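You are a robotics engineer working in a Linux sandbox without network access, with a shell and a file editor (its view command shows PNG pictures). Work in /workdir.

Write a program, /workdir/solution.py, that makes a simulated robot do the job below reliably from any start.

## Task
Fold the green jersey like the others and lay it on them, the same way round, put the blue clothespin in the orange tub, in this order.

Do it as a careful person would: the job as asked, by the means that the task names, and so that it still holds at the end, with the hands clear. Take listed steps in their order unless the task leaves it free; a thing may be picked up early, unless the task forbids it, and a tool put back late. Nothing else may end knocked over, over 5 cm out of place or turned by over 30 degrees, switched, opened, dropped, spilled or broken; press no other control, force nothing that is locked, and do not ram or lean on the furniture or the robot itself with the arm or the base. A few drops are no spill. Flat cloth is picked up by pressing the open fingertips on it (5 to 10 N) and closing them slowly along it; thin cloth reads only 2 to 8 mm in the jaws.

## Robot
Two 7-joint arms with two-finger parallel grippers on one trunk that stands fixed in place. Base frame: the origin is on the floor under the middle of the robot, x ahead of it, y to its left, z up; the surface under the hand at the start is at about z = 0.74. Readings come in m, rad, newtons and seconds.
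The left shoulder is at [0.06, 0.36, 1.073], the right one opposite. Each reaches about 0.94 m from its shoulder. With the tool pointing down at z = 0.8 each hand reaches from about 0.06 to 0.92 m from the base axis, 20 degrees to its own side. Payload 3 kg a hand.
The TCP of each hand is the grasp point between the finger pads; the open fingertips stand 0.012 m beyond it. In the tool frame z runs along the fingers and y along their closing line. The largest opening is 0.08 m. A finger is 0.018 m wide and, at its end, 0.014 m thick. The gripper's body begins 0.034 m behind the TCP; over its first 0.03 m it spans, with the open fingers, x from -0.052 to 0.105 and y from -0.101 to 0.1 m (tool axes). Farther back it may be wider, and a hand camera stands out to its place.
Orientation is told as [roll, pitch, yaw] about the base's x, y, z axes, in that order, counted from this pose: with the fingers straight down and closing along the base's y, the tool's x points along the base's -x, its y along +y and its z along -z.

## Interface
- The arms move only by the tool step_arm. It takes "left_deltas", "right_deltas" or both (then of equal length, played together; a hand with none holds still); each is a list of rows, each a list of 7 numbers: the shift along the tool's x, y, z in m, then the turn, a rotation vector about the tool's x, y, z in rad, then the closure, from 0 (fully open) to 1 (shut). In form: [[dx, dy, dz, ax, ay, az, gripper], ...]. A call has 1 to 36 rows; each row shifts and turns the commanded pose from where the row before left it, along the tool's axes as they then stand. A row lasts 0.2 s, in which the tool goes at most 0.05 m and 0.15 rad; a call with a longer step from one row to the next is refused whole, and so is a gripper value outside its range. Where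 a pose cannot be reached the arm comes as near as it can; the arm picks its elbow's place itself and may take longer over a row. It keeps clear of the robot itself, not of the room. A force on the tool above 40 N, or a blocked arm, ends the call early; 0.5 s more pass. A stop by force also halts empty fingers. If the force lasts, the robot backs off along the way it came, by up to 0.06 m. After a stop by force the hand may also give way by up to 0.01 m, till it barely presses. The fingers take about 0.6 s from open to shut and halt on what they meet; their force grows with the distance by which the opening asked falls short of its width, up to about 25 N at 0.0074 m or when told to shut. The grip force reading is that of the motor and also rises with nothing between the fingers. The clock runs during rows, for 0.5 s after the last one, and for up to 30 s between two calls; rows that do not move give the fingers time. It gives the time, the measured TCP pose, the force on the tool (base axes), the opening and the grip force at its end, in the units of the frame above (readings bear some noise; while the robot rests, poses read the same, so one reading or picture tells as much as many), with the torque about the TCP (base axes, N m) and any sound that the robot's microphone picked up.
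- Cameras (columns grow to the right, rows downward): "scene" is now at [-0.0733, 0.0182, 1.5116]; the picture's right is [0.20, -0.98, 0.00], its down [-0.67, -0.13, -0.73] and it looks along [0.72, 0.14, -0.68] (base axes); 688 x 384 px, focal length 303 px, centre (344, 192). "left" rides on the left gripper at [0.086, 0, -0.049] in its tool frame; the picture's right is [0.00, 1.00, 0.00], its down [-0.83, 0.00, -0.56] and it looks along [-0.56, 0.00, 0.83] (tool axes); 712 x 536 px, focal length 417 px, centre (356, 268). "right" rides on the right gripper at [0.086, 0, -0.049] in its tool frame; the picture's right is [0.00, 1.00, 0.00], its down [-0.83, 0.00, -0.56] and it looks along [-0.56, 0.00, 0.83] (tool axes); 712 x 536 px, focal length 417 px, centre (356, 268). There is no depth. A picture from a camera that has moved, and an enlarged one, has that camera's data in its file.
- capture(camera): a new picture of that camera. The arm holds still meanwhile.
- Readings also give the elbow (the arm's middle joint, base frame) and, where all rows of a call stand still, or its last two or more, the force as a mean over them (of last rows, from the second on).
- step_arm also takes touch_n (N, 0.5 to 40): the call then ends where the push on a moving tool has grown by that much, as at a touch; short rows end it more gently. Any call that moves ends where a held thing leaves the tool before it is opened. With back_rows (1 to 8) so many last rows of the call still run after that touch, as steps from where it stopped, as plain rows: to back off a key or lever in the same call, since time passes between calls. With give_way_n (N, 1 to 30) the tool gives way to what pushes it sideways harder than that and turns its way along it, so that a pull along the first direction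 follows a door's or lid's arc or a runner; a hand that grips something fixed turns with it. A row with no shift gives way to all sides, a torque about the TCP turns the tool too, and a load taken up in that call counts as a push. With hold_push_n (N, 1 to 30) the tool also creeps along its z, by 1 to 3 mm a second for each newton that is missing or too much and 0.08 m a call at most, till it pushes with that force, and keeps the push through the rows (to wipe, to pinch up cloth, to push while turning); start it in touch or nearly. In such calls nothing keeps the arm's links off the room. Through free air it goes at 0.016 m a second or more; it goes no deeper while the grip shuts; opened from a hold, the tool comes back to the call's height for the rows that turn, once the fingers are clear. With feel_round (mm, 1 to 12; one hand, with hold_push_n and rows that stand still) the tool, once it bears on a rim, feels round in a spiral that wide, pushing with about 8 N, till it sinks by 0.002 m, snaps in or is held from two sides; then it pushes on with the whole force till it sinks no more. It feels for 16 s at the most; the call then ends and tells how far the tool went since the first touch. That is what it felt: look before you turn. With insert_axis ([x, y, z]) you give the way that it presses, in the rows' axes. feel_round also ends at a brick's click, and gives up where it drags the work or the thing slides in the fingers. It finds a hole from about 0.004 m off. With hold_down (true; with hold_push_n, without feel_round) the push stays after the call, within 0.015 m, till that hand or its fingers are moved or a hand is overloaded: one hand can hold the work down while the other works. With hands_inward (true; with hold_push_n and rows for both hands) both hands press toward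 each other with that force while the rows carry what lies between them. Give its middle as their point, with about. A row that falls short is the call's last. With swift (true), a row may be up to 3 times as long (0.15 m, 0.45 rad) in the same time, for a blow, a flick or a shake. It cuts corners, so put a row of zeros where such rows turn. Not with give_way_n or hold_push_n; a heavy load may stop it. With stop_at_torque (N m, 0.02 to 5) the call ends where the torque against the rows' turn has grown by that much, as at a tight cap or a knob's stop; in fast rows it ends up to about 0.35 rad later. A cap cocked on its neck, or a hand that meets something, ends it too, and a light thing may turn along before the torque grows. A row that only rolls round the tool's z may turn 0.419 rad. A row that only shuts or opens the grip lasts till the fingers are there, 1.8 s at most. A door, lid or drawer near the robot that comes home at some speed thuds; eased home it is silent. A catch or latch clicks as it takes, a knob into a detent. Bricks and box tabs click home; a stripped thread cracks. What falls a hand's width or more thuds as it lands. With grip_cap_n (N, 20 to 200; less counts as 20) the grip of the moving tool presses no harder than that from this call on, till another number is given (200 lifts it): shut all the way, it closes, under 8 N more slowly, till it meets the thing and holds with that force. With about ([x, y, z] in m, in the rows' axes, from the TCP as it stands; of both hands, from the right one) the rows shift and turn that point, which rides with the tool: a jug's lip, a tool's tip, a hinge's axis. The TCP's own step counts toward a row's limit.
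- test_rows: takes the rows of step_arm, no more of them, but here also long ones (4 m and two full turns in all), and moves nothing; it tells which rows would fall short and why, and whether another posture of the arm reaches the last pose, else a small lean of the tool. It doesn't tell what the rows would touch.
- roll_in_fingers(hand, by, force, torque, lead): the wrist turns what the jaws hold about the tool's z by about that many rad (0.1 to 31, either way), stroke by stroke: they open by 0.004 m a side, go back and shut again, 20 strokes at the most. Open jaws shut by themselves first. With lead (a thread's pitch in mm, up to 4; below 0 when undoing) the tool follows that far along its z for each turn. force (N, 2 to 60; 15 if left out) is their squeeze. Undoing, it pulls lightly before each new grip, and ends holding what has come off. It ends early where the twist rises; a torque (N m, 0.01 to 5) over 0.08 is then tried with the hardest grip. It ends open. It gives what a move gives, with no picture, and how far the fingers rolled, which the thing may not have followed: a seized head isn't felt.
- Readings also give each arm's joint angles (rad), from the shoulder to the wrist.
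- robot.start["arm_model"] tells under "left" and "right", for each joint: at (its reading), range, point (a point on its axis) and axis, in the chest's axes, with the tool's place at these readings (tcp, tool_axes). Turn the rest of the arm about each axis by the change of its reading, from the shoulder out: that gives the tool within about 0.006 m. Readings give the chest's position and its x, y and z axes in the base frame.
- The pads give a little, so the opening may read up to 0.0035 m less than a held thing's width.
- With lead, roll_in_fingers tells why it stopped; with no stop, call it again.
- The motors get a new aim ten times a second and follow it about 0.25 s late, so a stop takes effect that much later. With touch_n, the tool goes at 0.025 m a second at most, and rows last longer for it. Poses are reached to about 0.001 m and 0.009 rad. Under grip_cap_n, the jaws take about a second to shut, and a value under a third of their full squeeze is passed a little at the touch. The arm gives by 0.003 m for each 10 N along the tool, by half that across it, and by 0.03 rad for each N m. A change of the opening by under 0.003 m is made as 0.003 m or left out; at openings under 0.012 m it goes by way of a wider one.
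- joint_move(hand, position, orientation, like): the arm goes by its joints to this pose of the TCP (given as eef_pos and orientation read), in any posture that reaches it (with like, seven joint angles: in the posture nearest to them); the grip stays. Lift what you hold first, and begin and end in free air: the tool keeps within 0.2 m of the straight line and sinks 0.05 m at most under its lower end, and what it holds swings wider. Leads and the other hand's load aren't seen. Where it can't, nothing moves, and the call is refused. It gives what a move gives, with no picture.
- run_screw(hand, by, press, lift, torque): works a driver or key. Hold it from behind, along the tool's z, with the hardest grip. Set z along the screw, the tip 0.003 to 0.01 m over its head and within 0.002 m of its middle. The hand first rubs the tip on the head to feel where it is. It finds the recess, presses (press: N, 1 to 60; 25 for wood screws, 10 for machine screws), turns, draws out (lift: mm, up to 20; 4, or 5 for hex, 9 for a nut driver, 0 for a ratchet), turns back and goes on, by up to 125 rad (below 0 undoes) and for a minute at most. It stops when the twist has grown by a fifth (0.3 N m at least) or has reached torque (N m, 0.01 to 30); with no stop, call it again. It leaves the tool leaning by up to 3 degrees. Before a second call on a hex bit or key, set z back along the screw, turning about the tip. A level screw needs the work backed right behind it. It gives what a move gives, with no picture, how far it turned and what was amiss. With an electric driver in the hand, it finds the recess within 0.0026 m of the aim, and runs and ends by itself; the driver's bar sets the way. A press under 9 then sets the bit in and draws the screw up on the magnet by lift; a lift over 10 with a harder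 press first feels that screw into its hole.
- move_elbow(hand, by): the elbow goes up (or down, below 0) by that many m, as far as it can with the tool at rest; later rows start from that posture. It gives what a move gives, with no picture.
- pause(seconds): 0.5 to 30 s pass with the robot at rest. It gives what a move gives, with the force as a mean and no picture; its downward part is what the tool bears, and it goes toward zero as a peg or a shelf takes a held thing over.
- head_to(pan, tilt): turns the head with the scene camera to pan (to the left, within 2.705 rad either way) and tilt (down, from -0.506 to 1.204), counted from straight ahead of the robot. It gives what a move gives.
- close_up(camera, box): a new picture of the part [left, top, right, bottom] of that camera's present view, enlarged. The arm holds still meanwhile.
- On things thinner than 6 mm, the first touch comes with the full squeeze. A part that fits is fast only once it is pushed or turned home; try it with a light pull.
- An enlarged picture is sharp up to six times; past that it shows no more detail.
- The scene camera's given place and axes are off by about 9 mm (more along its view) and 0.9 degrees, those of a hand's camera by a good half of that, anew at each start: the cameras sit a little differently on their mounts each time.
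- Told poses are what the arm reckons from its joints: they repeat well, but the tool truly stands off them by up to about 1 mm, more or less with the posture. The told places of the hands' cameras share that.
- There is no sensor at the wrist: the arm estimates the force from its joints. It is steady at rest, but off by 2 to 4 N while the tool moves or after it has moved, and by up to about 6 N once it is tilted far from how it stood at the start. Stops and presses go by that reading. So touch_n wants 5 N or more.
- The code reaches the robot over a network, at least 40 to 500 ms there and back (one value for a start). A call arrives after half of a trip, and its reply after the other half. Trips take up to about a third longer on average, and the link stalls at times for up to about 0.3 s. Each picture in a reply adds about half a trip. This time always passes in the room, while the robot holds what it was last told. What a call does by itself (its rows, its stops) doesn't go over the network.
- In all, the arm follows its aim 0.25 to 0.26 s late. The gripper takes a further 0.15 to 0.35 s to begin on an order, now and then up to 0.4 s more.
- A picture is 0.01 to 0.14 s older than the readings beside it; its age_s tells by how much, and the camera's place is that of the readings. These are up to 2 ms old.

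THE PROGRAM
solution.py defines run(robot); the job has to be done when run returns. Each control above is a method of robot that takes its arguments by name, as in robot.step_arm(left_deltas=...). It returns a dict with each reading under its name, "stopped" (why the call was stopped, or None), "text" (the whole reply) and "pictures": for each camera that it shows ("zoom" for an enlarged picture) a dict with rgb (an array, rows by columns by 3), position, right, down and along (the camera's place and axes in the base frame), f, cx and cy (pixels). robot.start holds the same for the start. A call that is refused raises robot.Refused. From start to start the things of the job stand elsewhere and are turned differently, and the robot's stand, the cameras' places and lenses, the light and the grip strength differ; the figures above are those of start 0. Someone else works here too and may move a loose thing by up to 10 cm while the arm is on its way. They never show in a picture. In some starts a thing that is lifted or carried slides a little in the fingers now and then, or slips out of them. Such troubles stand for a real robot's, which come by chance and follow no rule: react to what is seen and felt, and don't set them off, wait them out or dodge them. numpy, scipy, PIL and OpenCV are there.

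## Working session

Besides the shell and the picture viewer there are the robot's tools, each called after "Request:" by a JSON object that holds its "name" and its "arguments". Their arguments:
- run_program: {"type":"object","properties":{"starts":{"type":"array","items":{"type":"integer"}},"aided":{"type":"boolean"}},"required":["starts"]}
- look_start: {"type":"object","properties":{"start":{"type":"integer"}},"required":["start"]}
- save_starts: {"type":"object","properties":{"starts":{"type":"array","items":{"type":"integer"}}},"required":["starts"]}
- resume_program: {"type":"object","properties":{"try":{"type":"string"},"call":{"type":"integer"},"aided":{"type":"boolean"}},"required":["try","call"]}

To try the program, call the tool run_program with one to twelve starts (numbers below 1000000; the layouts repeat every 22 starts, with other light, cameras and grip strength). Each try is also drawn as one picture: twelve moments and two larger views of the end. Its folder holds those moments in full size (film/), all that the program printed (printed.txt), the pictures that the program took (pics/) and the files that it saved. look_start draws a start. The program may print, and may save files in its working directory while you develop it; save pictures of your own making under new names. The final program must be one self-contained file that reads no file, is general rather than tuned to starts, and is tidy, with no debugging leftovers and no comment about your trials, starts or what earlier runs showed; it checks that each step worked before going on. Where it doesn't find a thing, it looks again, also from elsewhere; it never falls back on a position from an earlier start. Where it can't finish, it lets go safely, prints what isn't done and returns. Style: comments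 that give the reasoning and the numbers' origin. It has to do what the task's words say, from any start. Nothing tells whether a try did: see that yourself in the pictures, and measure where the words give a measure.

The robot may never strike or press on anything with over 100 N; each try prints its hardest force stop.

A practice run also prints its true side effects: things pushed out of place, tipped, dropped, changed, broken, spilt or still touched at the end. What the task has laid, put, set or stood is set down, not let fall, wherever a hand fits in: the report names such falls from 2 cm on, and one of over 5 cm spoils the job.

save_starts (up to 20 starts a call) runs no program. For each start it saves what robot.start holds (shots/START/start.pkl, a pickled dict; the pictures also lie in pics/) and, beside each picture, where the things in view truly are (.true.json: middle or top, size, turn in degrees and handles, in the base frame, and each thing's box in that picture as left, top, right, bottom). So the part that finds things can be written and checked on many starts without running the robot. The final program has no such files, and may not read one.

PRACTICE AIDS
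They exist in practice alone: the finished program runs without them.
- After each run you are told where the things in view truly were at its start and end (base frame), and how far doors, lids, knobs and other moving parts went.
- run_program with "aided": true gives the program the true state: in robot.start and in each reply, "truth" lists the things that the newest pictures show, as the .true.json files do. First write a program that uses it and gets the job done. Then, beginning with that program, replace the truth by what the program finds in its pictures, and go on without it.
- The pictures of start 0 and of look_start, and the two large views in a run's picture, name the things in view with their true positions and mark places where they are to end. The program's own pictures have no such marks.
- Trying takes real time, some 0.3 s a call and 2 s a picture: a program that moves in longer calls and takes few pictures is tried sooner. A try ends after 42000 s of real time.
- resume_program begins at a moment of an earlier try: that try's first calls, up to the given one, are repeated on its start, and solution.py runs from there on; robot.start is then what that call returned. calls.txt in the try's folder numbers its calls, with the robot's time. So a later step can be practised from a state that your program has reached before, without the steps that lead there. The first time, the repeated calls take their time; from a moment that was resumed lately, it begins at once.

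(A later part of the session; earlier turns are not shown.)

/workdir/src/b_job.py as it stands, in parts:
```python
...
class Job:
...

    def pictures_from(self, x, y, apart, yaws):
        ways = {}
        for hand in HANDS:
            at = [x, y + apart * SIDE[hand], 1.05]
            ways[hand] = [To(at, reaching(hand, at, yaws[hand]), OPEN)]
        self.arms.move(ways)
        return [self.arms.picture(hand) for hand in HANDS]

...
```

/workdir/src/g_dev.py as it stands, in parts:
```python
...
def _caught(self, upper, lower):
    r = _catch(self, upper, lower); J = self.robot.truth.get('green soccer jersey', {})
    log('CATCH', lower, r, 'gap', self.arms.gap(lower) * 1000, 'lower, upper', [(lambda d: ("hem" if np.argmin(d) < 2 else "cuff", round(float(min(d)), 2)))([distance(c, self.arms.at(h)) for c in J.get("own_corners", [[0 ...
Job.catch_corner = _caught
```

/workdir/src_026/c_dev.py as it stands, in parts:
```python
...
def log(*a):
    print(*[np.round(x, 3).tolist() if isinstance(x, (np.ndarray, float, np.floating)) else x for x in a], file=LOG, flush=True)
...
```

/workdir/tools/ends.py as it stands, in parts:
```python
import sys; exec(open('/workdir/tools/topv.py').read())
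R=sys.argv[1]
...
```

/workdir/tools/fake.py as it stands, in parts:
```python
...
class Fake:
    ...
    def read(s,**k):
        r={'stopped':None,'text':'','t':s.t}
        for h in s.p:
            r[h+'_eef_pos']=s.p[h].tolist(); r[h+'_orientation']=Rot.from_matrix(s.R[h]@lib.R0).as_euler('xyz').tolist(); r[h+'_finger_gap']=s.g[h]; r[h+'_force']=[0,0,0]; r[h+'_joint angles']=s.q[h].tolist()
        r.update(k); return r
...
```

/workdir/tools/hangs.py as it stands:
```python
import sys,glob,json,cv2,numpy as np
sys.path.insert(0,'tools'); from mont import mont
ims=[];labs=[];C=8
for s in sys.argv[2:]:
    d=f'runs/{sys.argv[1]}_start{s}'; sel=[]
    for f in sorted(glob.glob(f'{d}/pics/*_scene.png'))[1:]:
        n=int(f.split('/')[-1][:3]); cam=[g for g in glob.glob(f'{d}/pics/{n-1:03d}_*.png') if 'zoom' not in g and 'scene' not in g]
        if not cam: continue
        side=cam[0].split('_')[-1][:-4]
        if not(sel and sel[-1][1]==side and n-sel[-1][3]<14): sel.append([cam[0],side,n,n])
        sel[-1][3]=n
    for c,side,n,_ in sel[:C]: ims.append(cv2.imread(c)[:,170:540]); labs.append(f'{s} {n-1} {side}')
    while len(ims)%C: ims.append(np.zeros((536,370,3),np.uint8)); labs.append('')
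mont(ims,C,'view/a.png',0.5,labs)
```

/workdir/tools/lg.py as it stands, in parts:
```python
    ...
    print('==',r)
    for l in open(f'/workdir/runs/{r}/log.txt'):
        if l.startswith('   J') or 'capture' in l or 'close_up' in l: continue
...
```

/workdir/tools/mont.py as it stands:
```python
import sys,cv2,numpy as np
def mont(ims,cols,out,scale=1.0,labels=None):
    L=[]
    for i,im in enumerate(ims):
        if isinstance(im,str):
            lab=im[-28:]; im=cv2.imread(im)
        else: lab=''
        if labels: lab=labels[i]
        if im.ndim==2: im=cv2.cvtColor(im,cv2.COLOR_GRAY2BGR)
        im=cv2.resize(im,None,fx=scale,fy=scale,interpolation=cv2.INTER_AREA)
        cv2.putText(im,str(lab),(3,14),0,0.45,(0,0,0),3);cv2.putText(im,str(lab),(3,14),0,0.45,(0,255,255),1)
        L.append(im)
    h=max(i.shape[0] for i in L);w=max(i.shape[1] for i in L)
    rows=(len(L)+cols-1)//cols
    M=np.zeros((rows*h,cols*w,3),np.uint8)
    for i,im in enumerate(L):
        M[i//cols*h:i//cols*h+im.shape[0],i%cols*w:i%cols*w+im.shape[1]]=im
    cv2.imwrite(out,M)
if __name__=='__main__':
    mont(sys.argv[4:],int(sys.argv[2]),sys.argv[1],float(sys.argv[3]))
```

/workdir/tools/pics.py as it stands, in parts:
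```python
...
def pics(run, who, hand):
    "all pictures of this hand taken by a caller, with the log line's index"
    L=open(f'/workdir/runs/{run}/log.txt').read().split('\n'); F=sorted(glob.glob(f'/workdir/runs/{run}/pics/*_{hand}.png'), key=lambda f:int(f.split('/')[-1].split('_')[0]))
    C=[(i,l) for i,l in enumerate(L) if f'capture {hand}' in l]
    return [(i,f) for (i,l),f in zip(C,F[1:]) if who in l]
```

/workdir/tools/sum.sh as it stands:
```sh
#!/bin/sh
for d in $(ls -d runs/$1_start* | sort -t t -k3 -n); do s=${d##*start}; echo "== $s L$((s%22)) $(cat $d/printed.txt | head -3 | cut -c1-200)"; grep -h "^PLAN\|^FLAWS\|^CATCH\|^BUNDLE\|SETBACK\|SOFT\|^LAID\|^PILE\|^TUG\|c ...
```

Request:
{"name": "run_program", "arguments": {"starts": [397,399,401,404,406,408,409,410,412,413,414,416], "aided": true}}

```text
start 397: the program ran to its end; ended at 294 s after 186 calls; force stops 0; side effects: pin tub was pushed out of place; soccer shirt is still touched; picture: runs/027_start397/film.png
truly, at the start (base frame, m): green soccer jersey middle [0.737, 0.064, 0.766], its own corners (two of the hem, then the upper outer ends) [[0.693, 0.024, 0.746], [0.702, 0.076, 0.742], [0.757, 0.036, 0.741], [0.686, 0.201, 0.747]], the middle of its top edge [0.761, 0.114, 0.742], 20% lying open; blue clothespin middle [0.79, 0.365, 0.748], turned -59.0 degrees; pin tub top [0.652, 0.37, 0.744], turned -77.0 degrees; orange tub middle [0.652, 0.37, 0.76], turned -77.0 degrees; yellow clothespin middle [0.674, 0.375, 0.752], turned -81.0 degrees; folded red soccer jersey middle [0.697, -0.253, 0.771], turned -92.0 degrees; folded blue soccer jersey middle [0.706, -0.263, 0.75], turned -95.0 degrees
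truly, at the end (base frame, m): green soccer jersey middle [0.626, 0.139, 0.755], its own corners (two of the hem, then the upper outer ends) [[0.672, -0.11, 0.757], [0.578, -0.12, 0.753], [0.683, 0.247, 0.778], [0.569, 0.275, 0.769]], the middle of its top edge [0.628, 0.333, 0.808], 51% lying open; blue clothespin middle [0.804, 0.49, 0.748], turned -59.0 degrees; pin tub top [0.603, 0.524, 0.744], turned -76.0 degrees; orange tub middle [0.603, 0.524, 0.76], turned -76.0 degrees; yellow clothespin middle [0.623, 0.529, 0.752], turned -81.0 degrees

start 399: the program ran to its end; ended at 317 s after 189 calls; force stops 0; side effects: pin tub was pushed out of place; soccer shirt is still touched; picture: runs/027_start399/film.png
truly, at the start (base frame, m): green soccer jersey middle [0.737, -0.136, 0.766], its own corners (two of the hem, then the upper outer ends) [[0.693, -0.176, 0.746], [0.702, -0.124, 0.742], [0.757, -0.164, 0.741], [0.686, 0.001, 0.747]], the middle of its top edge [0.761, -0.086, 0.742], 20% lying open; blue clothespin middle [0.836, 0.167, 0.748], turned -96.0 degrees; pin tub top [0.653, 0.225, 0.744], turned -94.0 degrees; orange tub middle [0.653, 0.225, 0.76], turned -94.0 degrees; yellow clothespin middle [0.676, 0.223, 0.752], turned -98.0 degrees
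truly, at the end (base frame, m): green soccer jersey middle [0.662, 0.026, 1.24], its own corners (two of the hem, then the upper outer ends) [[0.635, 0.032, 1.005], [0.665, 0.033, 1.022], [0.732, -0.006, 1.278], [0.747, 0.031, 1.23]], the middle of its top edge [0.672, 0.044, 1.47], 8% lying open; blue clothespin middle [0.825, 0.377, 0.748], turned -98.0 degrees; pin tub top [0.588, 0.402, 0.744], turned -93.0 degrees; yellow clothespin middle [0.613, 0.4, 0.752], turned -97.0 degrees
Attempt 1 at the fold: forced.

start 401: the program ran to its end; ended at 318 s after 172 calls; force stops 0; side effects: pin tub was pushed out of place; soccer shirt is still touched; picture: runs/027_start401/film.png
truly, at the start (base frame, m): green soccer jersey middle [0.737, -0.136, 0.766], its own corners (two of the hem, then the upper outer ends) [[0.693, -0.176, 0.746], [0.702, -0.124, 0.742], [0.757, -0.164, 0.741], [0.686, 0.001, 0.747]], the middle of its top edge [0.761, -0.086, 0.742], 20% lying open; blue clothespin middle [0.736, 0.189, 0.748], turned -74.0 degrees; pin tub top [0.627, 0.229, 0.744], turned -83.0 degrees; orange tub middle [0.627, 0.229, 0.76], turned -83.0 degrees; yellow clothespin middle [0.65, 0.231, 0.752], turned -87.0 degrees
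truly, at the end (base frame, m): green soccer jersey middle [0.669, -0.028, 1.179], its own corners (two of the hem, then the upper outer ends) [[0.651, -0.047, 1.497], [0.724, -0.009, 1.189], [0.669, -0.07, 0.93], [0.665, -0.067, 1.115]], the middle of its top edge [0.652, 0.014, 1.002], 8% lying open; blue clothespin middle [0.745, 0.376, 0.748], turned -75.0 degrees; pin tub top [0.602, 0.403, 0.744], turned -84.0 degrees; yellow clothespin middle [0.628, 0.405, 0.752], turned -88.0 degrees; orange tub middle [0.602, 0.403, 0.76], turned -84.0 degrees
Attempt 1 at the fold: forced.

start 404: the program ran to its end; ended at 313 s after 202 calls; force stops 0; side effects: pin tub was pushed out of place; soccer shirt is still touched; picture: runs/027_start404/film.png
truly, at the start (base frame, m): green soccer jersey middle [0.737, -0.236, 0.766], its own corners (two of the hem, then the upper outer ends) [[0.693, -0.276, 0.746], [0.702, -0.224, 0.742], [0.757, -0.264, 0.741], [0.686, -0.099, 0.747]], the middle of its top edge [0.761, -0.186, 0.742], 20% lying open; blue clothespin middle [0.744, 0.025, 0.748], turned -84.0 degrees; pin tub top [0.683, 0.16, 0.744], turned -59.0 degrees; orange tub middle [0.683, 0.16, 0.76], turned -59.0 degrees; yellow clothespin middle [0.702, 0.171, 0.752], turned -63.0 degrees
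truly, at the end (base frame, m): green soccer jersey middle [0.638, 0.052, 1.227], its own corners (two of the hem, then the upper outer ends) [[0.635, -0.138, 1.201], [0.643, -0.133, 1.202], [0.576, 0.167, 1.136], [0.679, 0.15, 1.138]], the middle of its top edge [0.64, 0.228, 1.285], 23% lying open; blue clothespin middle [0.769, 0.322, 0.748], turned -83.0 degrees; pin tub top [0.612, 0.325, 0.744], turned -59.0 degrees
Attempt 1 at the fold: forced.

start 406: the program ran to its end; ended at 320 s after 155 calls; force stops 0; side effects: pin tub was pushed out of place; soccer shirt is still touched; picture: runs/027_start406/film.png
truly, at the start (base frame, m): green soccer jersey middle [0.737, -0.236, 0.766], its own corners (two of the hem, then the upper outer ends) [[0.693, -0.276, 0.746], [0.702, -0.224, 0.742], [0.757, -0.264, 0.741], [0.686, -0.099, 0.747]], the middle of its top edge [0.761, -0.186, 0.742], 20% lying open; blue clothespin middle [0.802, 0.174, 0.748], turned -86.0 degrees; pin tub top [0.663, 0.102, 0.744], turned -93.0 degrees; orange tub middle [0.663, 0.102, 0.76], turned -93.0 degrees; yellow clothespin middle [0.686, 0.101, 0.752], turned -97.0 degrees
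truly, at the end (base frame, m): green soccer jersey middle [0.676, 0.026, 1.322], its own corners (two of the hem, then the upper outer ends) [[0.673, -0.088, 1.18], [0.654, 0.019, 1.469], [0.674, 0.033, 1.436], [0.659, -0.039, 1.211]], the middle of its top edge [0.681, 0.005, 1.442], 10% lying open; blue clothespin middle [0.808, 0.334, 0.748], turned -84.0 degrees; pin tub top [0.59, 0.334, 0.744], turned -93.0 degrees
Attempt 1 at the fold: forced.

start 408: the program ran to its end; ended at 325 s after 143 calls; force stops 0; side effects: pin tub was pushed out of place; soccer shirt is still touched; picture: runs/027_start408/film.png
truly, at the start (base frame, m): green soccer jersey middle [0.737, -0.236, 0.766], its own corners (two of the hem, then the upper outer ends) [[0.693, -0.276, 0.746], [0.702, -0.224, 0.742], [0.757, -0.264, 0.741], [0.686, -0.099, 0.747]], the middle of its top edge [0.761, -0.186, 0.742], 20% lying open; blue clothespin middle [0.757, 0.04, 0.748], turned -59.0 degrees; pin tub top [0.632, 0.192, 0.744], turned -92.0 degrees; orange tub middle [0.632, 0.192, 0.76], turned -92.0 degrees; yellow clothespin middle [0.655, 0.191, 0.752], turned -96.0 degrees
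truly, at the end (base frame, m): green soccer jersey middle [0.67, -0.016, 1.202], its own corners (two of the hem, then the upper outer ends) [[0.619, -0.068, 1.212], [0.664, -0.06, 1.475], [0.661, 0.018, 1.13], [0.741, -0.027, 0.962]], the middle of its top edge [0.627, -0.012, 1.028], 11% lying open; blue clothespin middle [0.762, 0.32, 0.748], turned -60.0 degrees; pin tub top [0.587, 0.322, 0.744], turned -90.0 degrees; yellow clothespin middle [0.611, 0.322, 0.752], turned -95.0 degrees; orange tub middle [0.587, 0.322, 0.76], turned -90.0 degrees
Attempt 1 at the fold: forced.

start 409: the program ran to its end; ended at 388 s after 168 calls; force stops 0; side effects: pin tub was pushed out of place; soccer shirt is still touched; picture: runs/027_start409/film.png
truly, at the start (base frame, m): green soccer jersey middle [0.737, -0.436, 0.766], its own corners (two of the hem, then the upper outer ends) [[0.693, -0.476, 0.746], [0.702, -0.424, 0.742], [0.757, -0.464, 0.741], [0.686, -0.299, 0.747]], the middle of its top edge [0.761, -0.386, 0.742], 20% lying open; blue clothespin middle [0.722, -0.023, 0.748], turned -95.0 degrees; pin tub top [0.66, -0.169, 0.744], turned -82.0 degrees; orange tub middle [0.66, -0.169, 0.76], turned -82.0 degrees; yellow clothespin middle [0.683, -0.165, 0.752], turned -86.0 degrees
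truly, at the end (base frame, m): green soccer jersey middle [0.732, -0.09, 0.745], its own corners (two of the hem, then the upper outer ends) [[0.807, -0.35, 0.751], [0.614, -0.337, 0.761], [0.536, 0.031, 0.749], [0.707, 0.031, 0.758]], the middle of its top edge [0.774, 0.125, 0.742], 72% lying open; blue clothespin middle [0.55, -0.638, 0.748], turned -96.0 degrees; pin tub top [0.6, -0.929, 0.744], turned -82.0 degrees
Attempt 1 at the fold: the jersey did not come to lie flat.

start 410: the program ran to its end; ended at 304 s after 173 calls; force stops 0; side effects: pin tub was pushed out of place; soccer shirt is still touched; picture: runs/027_start410/film.png
truly, at the start (base frame, m): green soccer jersey middle [0.787, -0.186, 0.766], its own corners (two of the hem, then the upper outer ends) [[0.743, -0.226, 0.746], [0.752, -0.174, 0.742], [0.807, -0.214, 0.741], [0.736, -0.049, 0.747]], the middle of its top edge [0.811, -0.136, 0.742], 20% lying open; blue clothespin middle [0.828, 0.182, 0.748], turned -117.0 degrees; pin tub top [0.688, 0.09, 0.744], turned -125.0 degrees; orange tub middle [0.688, 0.09, 0.76], turned -125.0 degrees; yellow clothespin middle [0.706, 0.077, 0.752], turned -129.0 degrees
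truly, at the end (base frame, m): green soccer jersey middle [0.685, 0.014, 0.747], its own corners (two of the hem, then the upper outer ends) [[0.739, -0.241, 0.749], [0.607, -0.238, 0.754], [0.626, 0.136, 0.751], [0.636, 0.135, 0.746]], the middle of its top edge [0.692, 0.232, 0.742], 55% lying open; blue clothespin middle [0.839, 0.377, 0.748], turned -119.0 degrees; pin tub top [0.664, 0.391, 0.744], turned -124.0 degrees; yellow clothespin middle [0.684, 0.378, 0.752], turned -128.0 degrees; orange tub middle [0.664, 0.391, 0.76], turned -124.0 degrees; folded red soccer jersey middle [0.786, -0.6, 0.771], turned -98.0 degrees; folded blue soccer jersey middle [0.794, -0.616, 0.75], turned -101.0 degrees

start 412: the program ran to its end; ended at 349 s after 144 calls; force stops 0; side effects: pin tub was pushed out of place; soccer pile was pushed out of place; soccer shirt is still touched; picture: runs/027_start412/film.png
truly, at the start (base frame, m): green soccer jersey middle [0.737, -0.136, 0.766], its own corners (two of the hem, then the upper outer ends) [[0.693, -0.176, 0.746], [0.702, -0.124, 0.742], [0.757, -0.164, 0.741], [0.686, 0.001, 0.747]], the middle of its top edge [0.761, -0.086, 0.742], 20% lying open; blue clothespin middle [0.808, 0.142, 0.748], turned -93.0 degrees; pin tub top [0.624, 0.17, 0.744], turned -124.0 degrees; orange tub middle [0.624, 0.17, 0.76], turned -124.0 degrees; yellow clothespin middle [0.643, 0.157, 0.752], turned -128.0 degrees; folded red soccer jersey middle [0.75, -0.483, 0.771], turned -106.0 degrees
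truly, at the end (base frame, m): green soccer jersey middle [0.618, -0.276, 0.793], its own corners (two of the hem, then the upper outer ends) [[0.703, -0.182, 0.793], [0.753, -0.282, 0.777], [0.627, -0.278, 0.786], [0.574, -0.201, 0.79]], the middle of its top edge [0.72, -0.245, 0.79], 28% lying open; blue clothespin middle [0.822, 0.374, 0.748], turned -91.0 degrees; pin tub top [0.61, 0.415, 0.744], turned -124.0 degrees; folded blue soccer jersey middle [0.623, -0.281, 0.75], turned -68.0 degrees; folded red soccer jersey middle [0.61, -0.279, 0.771], turned -65.0 degrees; orange tub middle [0.61, 0.415, 0.76], turned -124.0 degrees; yellow clothespin middle [0.63, 0.402, 0.752], turned -128.0 degrees
Attempt 1 at the fold: forced.

start 413: the program ran to its end; ended at 290 s after 174 calls; force stops 0; side effects: pin tub was pushed out of place; soccer shirt is still touched; picture: runs/027_start413/film.png
truly, at the start (base frame, m): green soccer jersey middle [0.737, -0.036, 0.766], its own corners (two of the hem, then the upper outer ends) [[0.693, -0.076, 0.746], [0.702, -0.024, 0.742], [0.757, -0.064, 0.741], [0.686, 0.101, 0.747]], the middle of its top edge [0.761, 0.014, 0.742], 20% lying open; blue clothespin middle [0.729, 0.319, 0.748], turned -85.0 degrees; pin tub top [0.607, 0.344, 0.744], turned -116.0 degrees; orange tub middle [0.607, 0.344, 0.76], turned -116.0 degrees; yellow clothespin middle [0.627, 0.334, 0.752], turned -120.0 degrees; folded red soccer jersey middle [0.758, -0.332, 0.771], turned -118.0 degrees; folded blue soccer jersey middle [0.763, -0.338, 0.75], turned -121.0 degrees
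truly, at the end (base frame, m): green soccer jersey middle [0.641, 0.2, 1.106], its own corners (two of the hem, then the upper outer ends) [[0.564, 0.178, 0.902], [0.626, 0.257, 0.854], [0.673, 0.263, 1.095], [0.692, 0.259, 1.16]], the middle of its top edge [0.641, 0.238, 1.334], 10% lying open; blue clothespin middle [0.751, 0.446, 0.748], turned -82.0 degrees; pin tub top [0.61, 0.471, 0.744], turned -116.0 degrees
Attempt 1 at the fold: forced.

start 414: the program ran to its end; ended at 285 s after 183 calls; force stops 0; side effects: pin tub was pushed out of place; soccer shirt is still touched; picture: runs/027_start414/film.png
truly, at the start (base frame, m): green soccer jersey middle [0.737, -0.236, 0.766], its own corners (two of the hem, then the upper outer ends) [[0.693, -0.276, 0.746], [0.702, -0.224, 0.742], [0.757, -0.264, 0.741], [0.686, -0.099, 0.747]], the middle of its top edge [0.761, -0.186, 0.742], 20% lying open; blue clothespin middle [0.765, 0.176, 0.748], turned -65.0 degrees; pin tub top [0.618, 0.143, 0.744], turned -82.0 degrees; orange tub middle [0.618, 0.143, 0.76], turned -82.0 degrees; yellow clothespin middle [0.641, 0.146, 0.752], turned -86.0 degrees; folded red soccer jersey middle [0.692, -0.54, 0.771], turned -74.0 degrees; folded blue soccer jersey middle [0.706, -0.538, 0.75], turned -76.0 degrees
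truly, at the end (base frame, m): green soccer jersey middle [0.661, -0.012, 1.195], its own corners (two of the hem, then the upper outer ends) [[0.652, -0.055, 1.474], [0.699, -0.085, 1.208], [0.643, -0.009, 0.95], [0.651, -0.06, 1.124]], the middle of its top edge [0.592, -0.012, 1.019], 8% lying open; blue clothespin middle [0.758, 0.321, 0.748], turned -64.0 degrees; pin tub top [0.597, 0.324, 0.744], turned -81.0 degrees; yellow clothespin middle [0.628, 0.328, 0.752], turned -86.0 degrees; orange tub middle [0.597, 0.324, 0.76], turned -81.0 degrees
Attempt 1 at the fold: the second side fold is crooked.

start 416: the program ran to its end; ended at 285 s after 171 calls; force stops 0; side effects: pin tub was pushed out of place; soccer shirt is still touched; picture: runs/027_start416/film.png
truly, at the start (base frame, m): green soccer jersey middle [0.787, -0.286, 0.766], its own corners (two of the hem, then the upper outer ends) [[0.743, -0.326, 0.746], [0.752, -0.274, 0.742], [0.807, -0.314, 0.741], [0.736, -0.149, 0.747]], the middle of its top edge [0.811, -0.236, 0.742], 20% lying open; blue clothespin middle [0.799, 0.132, 0.748], turned -46.0 degrees; pin tub top [0.674, 0.028, 0.744], turned -70.0 degrees; yellow clothespin middle [0.696, 0.035, 0.752], turned -74.0 degrees; orange tub middle [0.674, 0.028, 0.76], turned -70.0 degrees
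truly, at the end (base frame, m): green soccer jersey middle [0.627, 0.133, 1.052], its own corners (two of the hem, then the upper outer ends) [[0.71, 0.096, 0.956], [0.664, -0.006, 0.816], [0.604, 0.147, 0.862], [0.669, 0.233, 1.299]], the middle of its top edge [0.667, 0.236, 1.12], 18% lying open; blue clothespin middle [0.803, 0.275, 0.748], turned -46.0 degrees; pin tub top [0.66, 0.28, 0.744], turned -70.0 degrees
Attempt 1 at the fold: the left hand lost what it held.
```

```bash
cd /workdir; tools/sum.sh 027 150 | grep -v "^PILE" | sed 's/FLAWS the //; s/ side fold is crooked//; s/lower, upper//'; for d in runs/027_*; do echo -n $(grep -o "real [0-9]*" $d/log.txt | awk '{s+=$2} END {print int(s/60)}') ""; done
```

```text
== 397 L1 
CATCH right 0.524 gap 2.4  [('hem', 0.02), ('cuff', 0.01)]
SETBACK forced lay F(0.322,-0.086 45.0)
CATCH left 0.533 gap 2.5  [('cuff', 0.02), ('hem', 0.02)]
CATCH right 0.526 gap 2.6  [('hem', 0.02), ('cuff', 0.02)]
SETBACK forced lay F(0.328,-0.078 44.5)
CATCH left 0.531 gap 2.5  [('cuff', 0.02), ('hem', 0.02)]
CATCH right 0.515 gap 2.6  [('hem', 0.02), ('cuff', 0.02)]
first [0.004, 0.01, 0.003]
second [0.01, 0.002, 0.0, -0.002, 0.009]
SETBACK time is up
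== 399 L3 Attempt 1 at the fold: forced.
CATCH right 0.522 gap 2.3  [('hem', 0.03), ('cuff', 0.01)]
first [0.004, 0.012, 0.0]
second [0.002, -0.008, -0.01, -0.014, 0.009]
SETBACK forced
CATCH right 0.527 gap 3.8  [('hem', 0.05), ('cuff', 0.25)]
CATCH left 0.498 gap 4.2  [('cuff', 0.05), ('hem', 0.1)]
CATCH right 0.488 gap 3.0  [('hem', 0.06), ('cuff', 0.21)]
CATCH left 0.482 gap 2.7  [('cuff', 0.1), ('hem', 0.07)]
CATCH right 0.502 gap 4.2  [('hem', 0.03), ('cuff', 0.22)]
SETBACK time is up
== 401 L5 Attempt 1 at the fold: forced.
CATCH right 0.512 gap 2.3  [('hem', 0.03), ('cuff', 0.02)]
first [0.002, 0.013, -0.003]
second [0.008, 0.004, 0.006, 0.002, 0.012]
BUNDLE F(0.639,0.040 -90.0 0.210x0.236) [0.203, 0.228] out 0.004 corner 0.007
SETBACK forced
#136 take_tip/pinch   real 180 t 274.1 | l n3 [0.6541, 0.1901, 0.7631]  gap 0.03  !! stopped in row 1 (left hand): the held thing left the tool; the c
CATCH right 0.288 gap 2.3  [('hem', 0.03), ('hem', 0.02)]
SETBACK time is up
== 404 L8 Attempt 1 at the fold: forced.
CATCH right 0.512 gap 2.5  [('hem', 0.01), ('cuff', 0.02)]
SETBACK forced
CATCH right 0.536 gap 2.5  [('hem', 0.05), ('cuff', 0.27)]
CATCH left 0.509 gap 2.5  [('cuff', 0.08), ('hem', 0.09)]
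CATCH right 0.519 gap 2.5  [('hem', 0.05), ('cuff', 0.25)]
CATCH left 0.521 gap 2.5  [('cuff', 0.07), ('hem', 0.16)]
CATCH right 0.483 gap 2.9  [('hem', 0.11), ('cuff', 0.23)]
CATCH left 0.485 gap 3.2  [('cuff', 0.09), ('hem', 0.12)]
SETBACK time is up
== 406 L10 Attempt 1 at the fold: forced.
CATCH right 0.508 gap 2.3  [('hem', 0.04), ('cuff', 0.02)]
first [0.0, 0.014, -0.001]
second [-0.006, 0.0, 0.0, -0.004, 0.013]
BUNDLE F(0.644,0.029 -91.3 0.220x0.236) [0.207, 0.232] out 0.004 corner 0.012
SETBACK forced
SETBACK time is up
== 408 L12 Attempt 1 at the fold: forced.
CATCH right 0.519 gap 2.3  [('hem', 0.02), ('cuff', 0.02)]
first [0.004, 0.01, -0.004]
second [0.0, -0.004, -0.002, -0.002, 0.013]
#102 take_shoulders/pinch   real 402 t 232.2 | l n3 [0.7094, 0.1585, 0.7569]  gap 0.0136  | r n3 [0.5461, 0.1588, 0.7597]  gap 0.0117  !! stopped in r
SETBACK forced
CATCH right 0.49 gap 2.5  [('hem', 0.02), ('cuff', 0.12)]
SETBACK time is up
== 409 L13 Attempt 1 at the fold: the jersey did not come to lie flat.
CATCH right 0.497 gap 2.2  [('hem', 0.03), ('cuff', 0.02)]
SETBACK the jersey did not come to lie flat
CATCH right 0.493 gap 3.2  [('hem', 0.02), ('cuff', 0.22)]
CATCH left 0.506 gap 2.6  [('cuff', 0.02), ('hem', 0.02)]
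CATCH right 0.53 gap 2.6  [('hem', 0.02), ('cuff', 0.02)]
first [0.01, 0.009, 0.004]
SETBACK time is up
== 410 L14 
CATCH right 0.523 gap 2.6  [('hem', 0.02), ('cuff', 0.02)]
SETBACK forced lay F(0.380,-0.185 46.6)
CATCH left 0.514 gap 2.1  [('cuff', 0.03), ('hem', 0.02)]
CATCH right 0.524 gap 2.6  [('hem', 0.02), ('cuff', 0.03)]
SETBACK forced lay F(0.377,-0.181 46.4)
CATCH left 0.51 gap 3.1  [('cuff', 0.04), ('hem', 0.02)]
CATCH right 0.534 gap 2.2  [('hem', 0.03), ('cuff', 0.04)]
first [-0.002, 0.01, -0.014]
SETBACK time is up
== 412 L16 Attempt 1 at the fold: forced.
CATCH right 0.519 gap 2.3  [('hem', 0.03), ('cuff', 0.02)]
first [-0.006, 0.016, -0.003]
second [0.008, -0.002, -0.004, -0.002, 0.016]
BUNDLE F(0.632,0.037 -91.3 0.223x0.241) [0.203, 0.229] out 0.007 corner 0.01
LAID [0.001, 0.011] -1.056 [0.227, 0.238] [0.208, 0.234] out 0.007 corner 0.014
SETBACK forced
SETBACK time is up
== 413 L17 Attempt 1 at the fold: forced.
CATCH right 0.527 gap 2.5  [('hem', 0.02), ('cuff', 0.02)]
first [-0.002, 0.016, -0.009]
second [0.014, 0.006, 0.004, 0.0, 0.016]
SETBACK forced
CATCH right 0.532 gap 2.5  [('hem', 0.04), ('cuff', 0.25)]
CATCH left 0.496 gap 3.6  [('cuff', 0.07), ('hem', 0.14)]
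CATCH right 0.464 gap 2.5  [('hem', 0.07), ('cuff', 0.17)]
CATCH left 0.497 gap 3.6  [('cuff', 0.11), ('hem', 0.1)]
SETBACK time is up
== 414 L18 Attempt 1 at the fold: the second.
CATCH right 0.506 gap 2.4  [('hem', 0.03), ('cuff', 0.02)]
first [0.006, 0.014, -0.0]
second [-0.02, -0.058, -0.026, -0.03, -0.008]
SETBACK the second
CATCH right 0.485 gap 3.6  [('hem', 0.02), ('cuff', 0.11)]
CATCH left 0.511 gap 3.8  [('cuff', 0.03), ('hem', 0.02)]
CATCH right 0.494 gap 2.4  [('hem', 0.02), ('cuff', 0.02)]
CATCH left 0.5 gap 3.8  [('cuff', 0.04), ('hem', 0.02)]
CATCH right 0.495 gap 2.4  [('hem', 0.03), ('cuff', 0.03)]
SETBACK time is up
== 416 L20 Attempt 1 at the fold: the left hand lost what it held.
CATCH right 0.488 gap 2.5  [('hem', 0.04), ('cuff', 0.02)]
SETBACK forced lay F(0.388,-0.252 46.0)
CATCH left 0.525 gap 1.4  [('cuff', 0.04), ('hem', 0.04)]
SETBACK the left hand lost what it held
CATCH right 0.384 gap 2.9  [('hem', 0.02), ('cuff', 0.14)]
CATCH left 0.479 gap 2.9  [('cuff', 0.09), ('hem', 0.02)]
CATCH right 0.511 gap 2.2  [('hem', 0.02), ('cuff', 0.16)]
SETBACK forced lay None
CATCH left 0.498 gap 2.5  [('cuff', 0.04), ('hem', 0.02)]
SETBACK time is up
187 188 190 186 185 189 191 191 187 187 190 186 
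```

```bash
cd /workdir; ls runs/027_start414/ runs/027_start409 | tr '\n' ' '; python3 tools/mont.py view/b.png 6 0.9 runs/027_start414/top0[3-9]*.png runs/027_start409/top0[3-9]*.png runs/027_start409/top1*.png runs/027_start399/top0[6-9]*.png runs/027_start404/top0[5-9]*.png runs/027_start413/top0[6-9]*.png; python3 tools/hangs.py 027 399 404 413 414
```

```text
runs/027_start409: calls.txt film film.png lay01.png lay02.png lay03.png lay04.png lay05.png lay06.png log.txt pics printed.txt solution.py top01_take_tip.png top02_take_tip.png top03_take_tip.png top04_lay_diagonal.png top05_flat_jersey.png top06_take_tip.png top07_lay_diagonal.png top08_flat_jersey.png top09_flat_jersey.png top10_fold_near_side.png  runs/027_start414/: calls.txt film film.png lay01.png lay02.png lay03.png lay04.png lay05.png lay06.png lay07.png lay08.png lay09.png log.txt pics printed.txt solution.py top01_take_tip.png top02_take_tip.png top03_lay_diagonal.png top04_flat_jersey.png top05_flat_jersey.png top06_fold_near_side.png top07_strip.png top08_take_tip.png top09_lay_diagonal.png top10_lay_diagonal.png 
```

View /workdir/view/b.png

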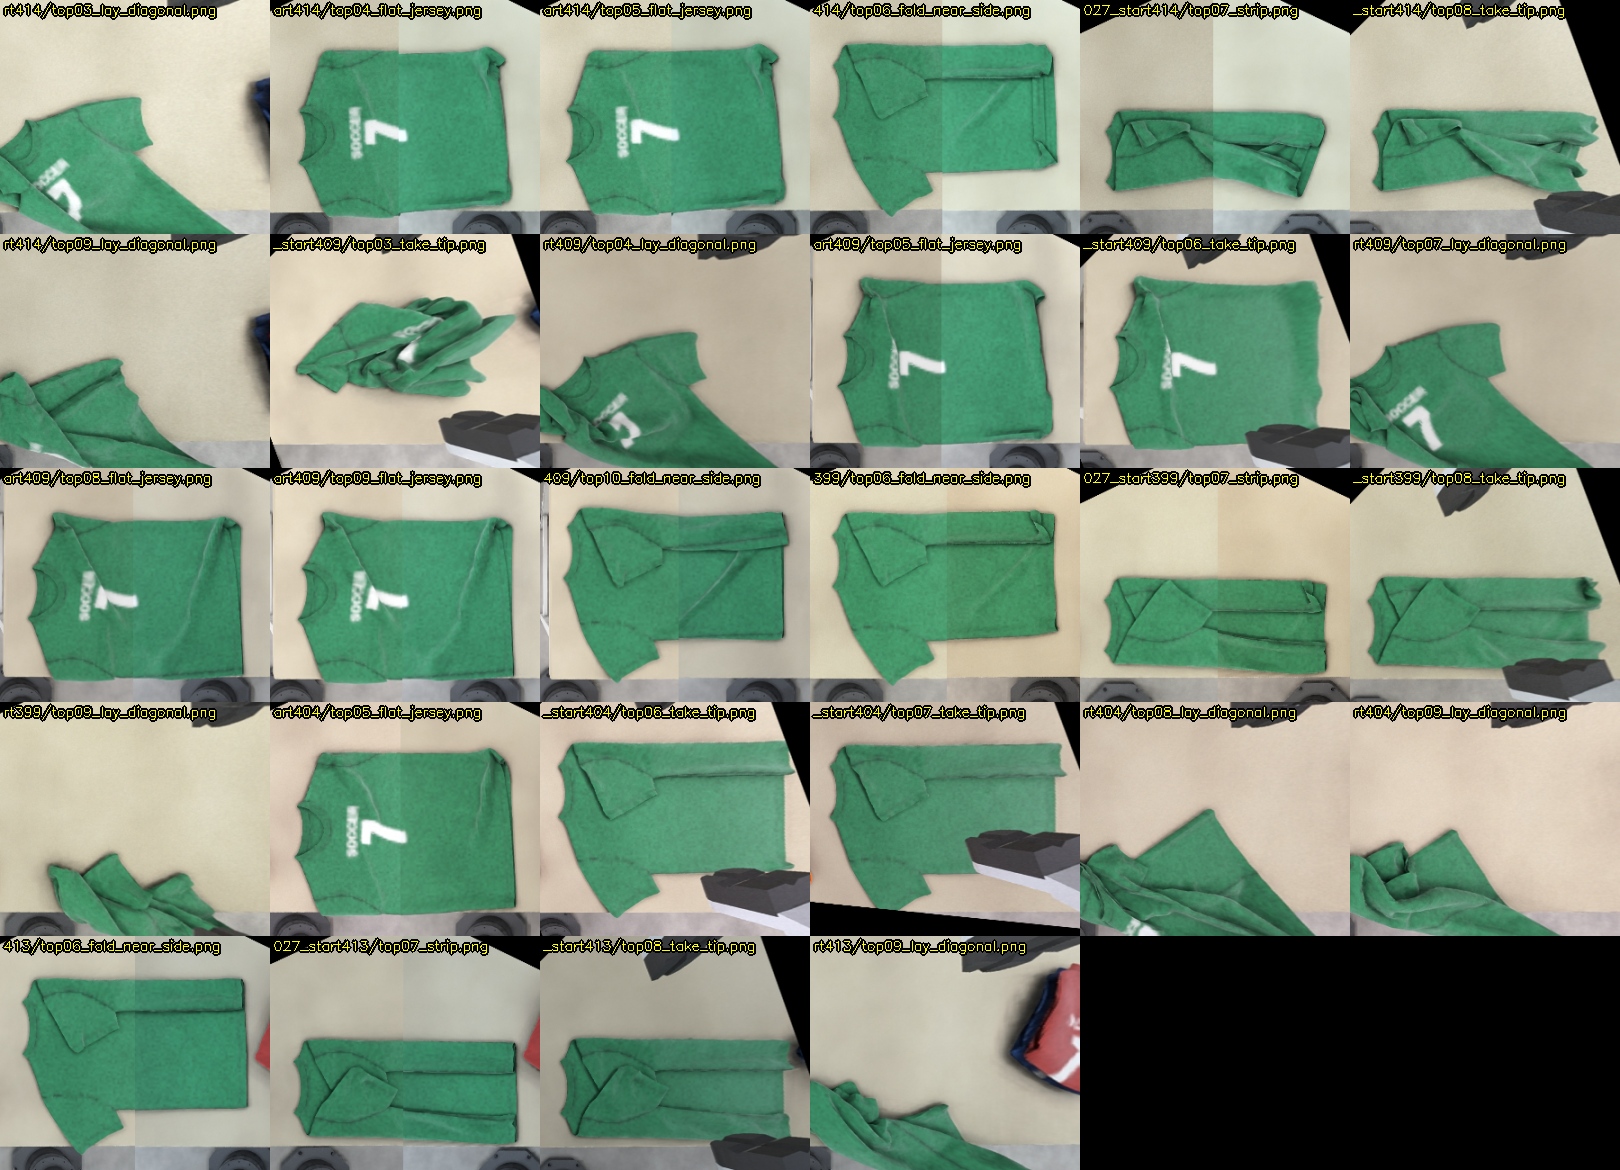

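View /workdir/view/a.png

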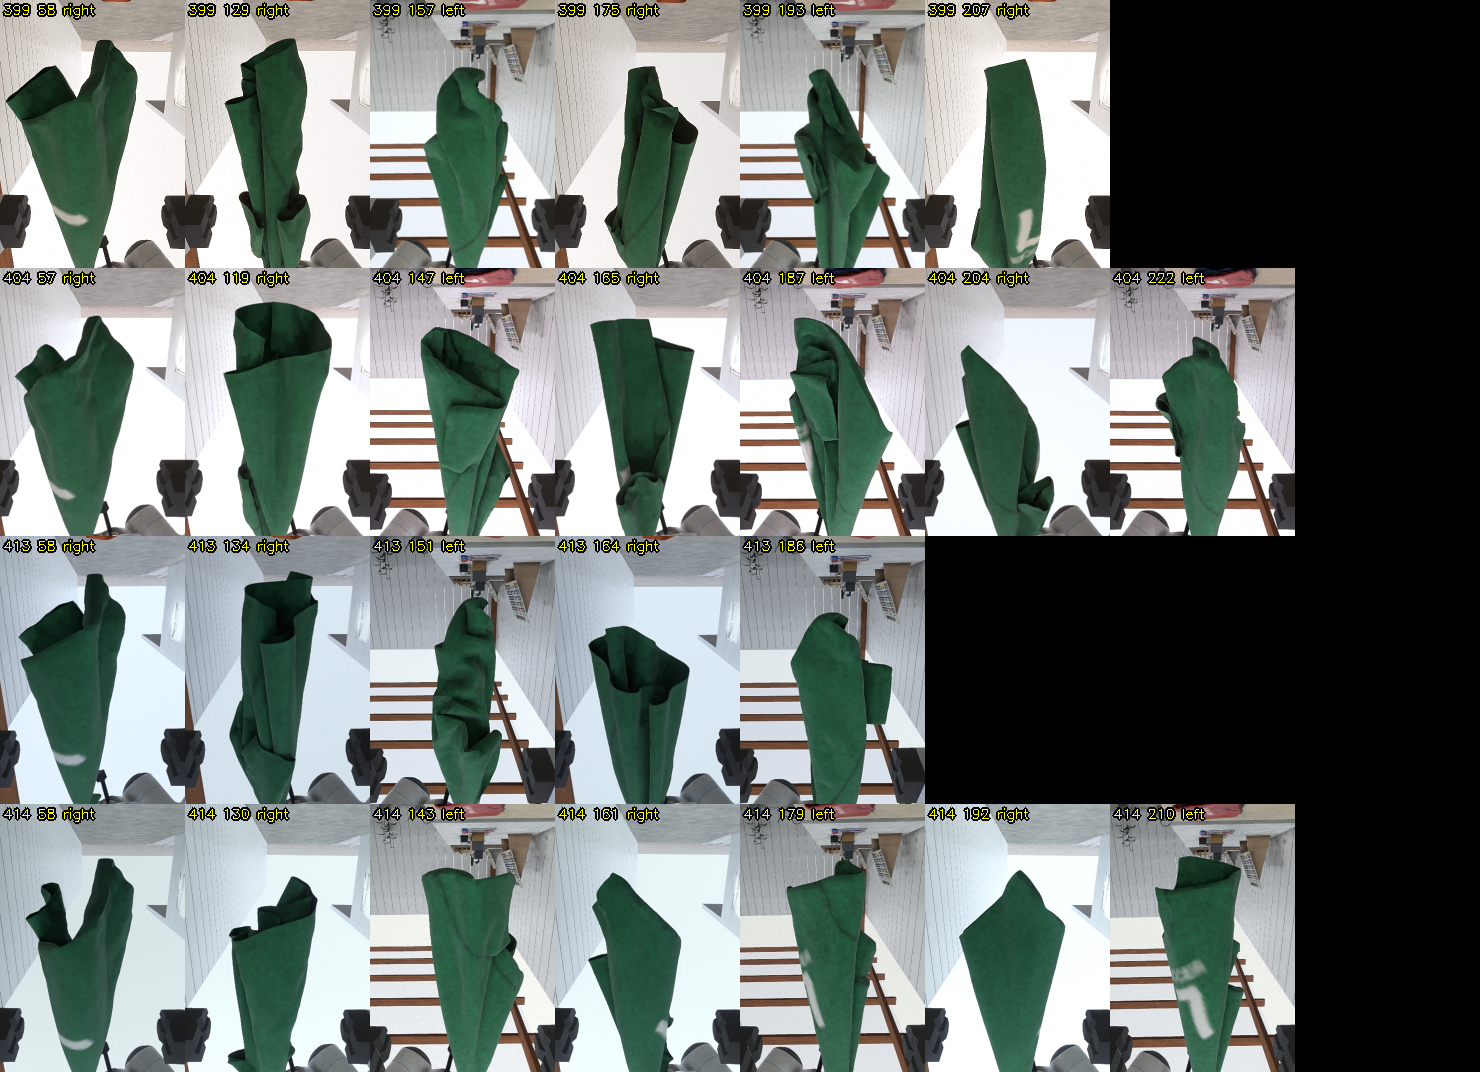

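```bash
cd /workdir; cat > /tmp/v.py <<'EOF'
import sys; exec(open('/workdir/tools/topv.py').read())
ims=[];labs=[]
for r in ('026_start395','027_start414'):
    L=open(f'runs/{r}/log.txt').read().split('\n')
    i=[k for k,l in enumerate(L) if 'fold_near_side/wipe' in l][0]
    for l in L[i-7:i+1]:
        if 'fold_near' in l: print(re.sub(r'q\[[^]]*\]|real \d+','',l)[:200])
    for h in ('left','right'):
        P=pics(r,'pictures_from',h); f=[p for p in P if pics.__name__][-1]
import re
EOF
sed -n 1,20p tools/topv.py | cut -c1-200; for r in 026_start395 027_start414; do grep "fold_near_side" runs/$r/log.txt | sed 's/real [0-9]* //; s/q\[[^]]*\]//g' | cut -c1-190 | head -6; grep "^   J" runs/$r/log.txt | sed -n 6,7p | cut -c1-200; ls runs/$r/film | tr '\n' ' '; done; for s in 397 399 401 406 408 412 413; do grep "fold_and_lay/fold_near_side" runs/027_start$s/log.txt | grep -o "gap [0-9.]*" | tr '\n' ' '; echo; done
```

```text
import sys; sys.path.insert(0,'/workdir/tools'); sys.path.insert(0,'/workdir')
from mont import mont
from pic import pics
import lib, cv2, numpy as np, re, glob
exec(open('/workdir/src/a_base.py').read())
def top(ps,z,x0,y0,w=0.34,h=0.32,c=0.001):
    """top view of one picture, or of a (left,right) pair"""
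    out=[]
    for p in ps:
        corner=np.r_[x0+h/2,y0+w/2,z]-p['position']
        M=intrinsics(p)@np.c_[[0,-c,0],[-c,0,0],corner]
        out.append(cv2.warpPerspective(np.ascontiguousarray(p['rgb']),M,(int(w/c),int(h/c)),flags=cv2.INTER_LINEAR|cv2.WARP_INVERSE_MAP)[...,::-1].copy())
    if len(ps)==2:
        k=int((y0+w/2-(ps[0]['position'][1]+ps[1]['position'][1])/2)/c); out[0][:,k:]=out[1][:,k:]
    px=lambda P: np.int32(np.round(np.c_[(y0+w/2-np.atleast_2d(P)[:,1])/c,(x0+h/2-np.atleast_2d(P)[:,0])/c]))
    return out[0],px
def pair(d,stage,i=-1):
    return [lib.load(pics(d,stage,cam=c)[i]) for c in HANDS]
def hands(d,stage):
    R=[]
#91 fold_near_side/pinch   t 198.2 | l n11 [0.5418, 0.102, 0.7549] F[-1.1, 1.8, 12.0] gap 0.0398  | r n11 [0.6329, -0.2316, 0.7547] F[-1.6, -1.8, 7.4] gap 0.0398 
#92 fold_near_side/pinch   t 205.2 | l n3 [0.542, 0.102, 0.7549] F[-0.9, -0.8, 9.6] gap 0.0042  | r n3 [0.6334, -0.2314, 0.7547] F[0.7, -1.4, 7.9] gap 0.0045 
#93 fold_and_lay/fold_near_side   t 210.5 | l n18 [0.6366, 0.102, 0.7717] F[1.2, -0.2, 0.1] gap 0.0042  | r n18 [0.5424, -0.2316, 0.7665] F[-1.0, 1.9, -0.3] gap 0.0045 
#94 fold_near_side/release   t 217.2 | l n5 [0.6719, 0.1027, 0.831] F[-1.9, -0.8, -1.3] gap 0.0302  | r n5 [0.5773, -0.2314, 0.825] F[-0.2, 0.4, -1.3] gap 0.0305 
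#95 fold_near_side/wipe   t 220.3 | l n11 [0.6862, 0.1023, 0.8198] F[-0.2, 0.5, -0.4] gap 0.0101 
   J {'own_corners': [[0.817, -0.227, 0.744], [0.625, -0.25, 0.749], [0.511, 0.124, 0.749], [0.713, 0.139, 0.75]], 'neck': [0.777, 0.227, 0.742], 'top_z': 0.766, 'lies_open': 0.76}
   J {'own_corners': [[0.668, -0.221, 0.744], [0.602, -0.21, 0.749], [0.725, 0.127, 0.77], [0.574, 0.135, 0.754]], 'neck': [0.63, 0.225, 0.742], 'top_z': 0.778, 'lies_open': 0.42}
00_0s.png 01_23s.png 02_62s.png 03_89s.png 04_110s.png 05_161s.png 06_205s.png 07_263s.png 08_290s.png 09_360s.png 10_420s.png 11_461s.png #87 fold_near_side/pinch   t 138.5 | l n11 [0.5395, 0.0367, 0.755] F[-1.6, 1.0, 9.0] gap 0.0398  | r n11 [0.6333, -0.3011, 0.7542] F[-1.8, 0.6, 6.6] gap 0.0398 
#88 fold_near_side/pinch   t 145.5 | l n3 [0.5395, 0.0356, 0.7551] F[1.6, -1.4, 10.2] gap 0.0046  | r n3 [0.6343, -0.3006, 0.7543] F[-1.2, 1.0, 6.5] gap 0.0048 
#89 fold_and_lay/fold_near_side   t 150.4 | l n18 [0.6383, 0.0407, 0.7718] F[-1.1, 0.7, -0.6] gap 0.0043  | r n18 [0.5406, -0.2983, 0.7651] F[-0.7, 2.0, 0.7] gap 0.0046 
#90 fold_near_side/release   t 156.8 | l n5 [0.6734, 0.0399, 0.832] F[1.7, -2.2, -0.3] gap 0.0305  | r n5 [0.5757, -0.2982, 0.8252] F[1.0, 0.8, 1.2] gap 0.0305 
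#91 fold_near_side/wipe   t 159.5 | l n11 [0.6878, 0.0419, 0.8227] F[0.7, 1.8, -1.5] gap 0.0103 
   J {'own_corners': [[0.814, -0.293, 0.744], [0.624, -0.315, 0.751], [0.507, 0.06, 0.748], [0.72, 0.079, 0.749]], 'neck': [0.777, 0.16, 0.742], 'top_z': 0.768, 'lies_open': 0.77}
   J {'own_corners': [[0.655, -0.282, 0.743], [0.6, -0.263, 0.764], [0.661, 0.103, 0.779], [0.577, 0.076, 0.748]], 'neck': [0.631, 0.158, 0.742], 'top_z': 0.786, 'lies_open': 0.41}
00_0s.png 01_25s.png 02_47s.png 03_70s.png 04_89s.png 05_117s.png 06_157s.png 07_190s.png 08_209s.png 09_241s.png 10_264s.png 11_285s.png gap 0.0038 gap 0.0031 
gap 0.003 gap 0.0046 
gap 0.0039 gap 0.0035 
gap 0.0027 gap 0.0031 
gap 0.0028 gap 0.0035 
gap 0.004 gap 0.0027 
gap 0.0036 gap 0.0029 
```

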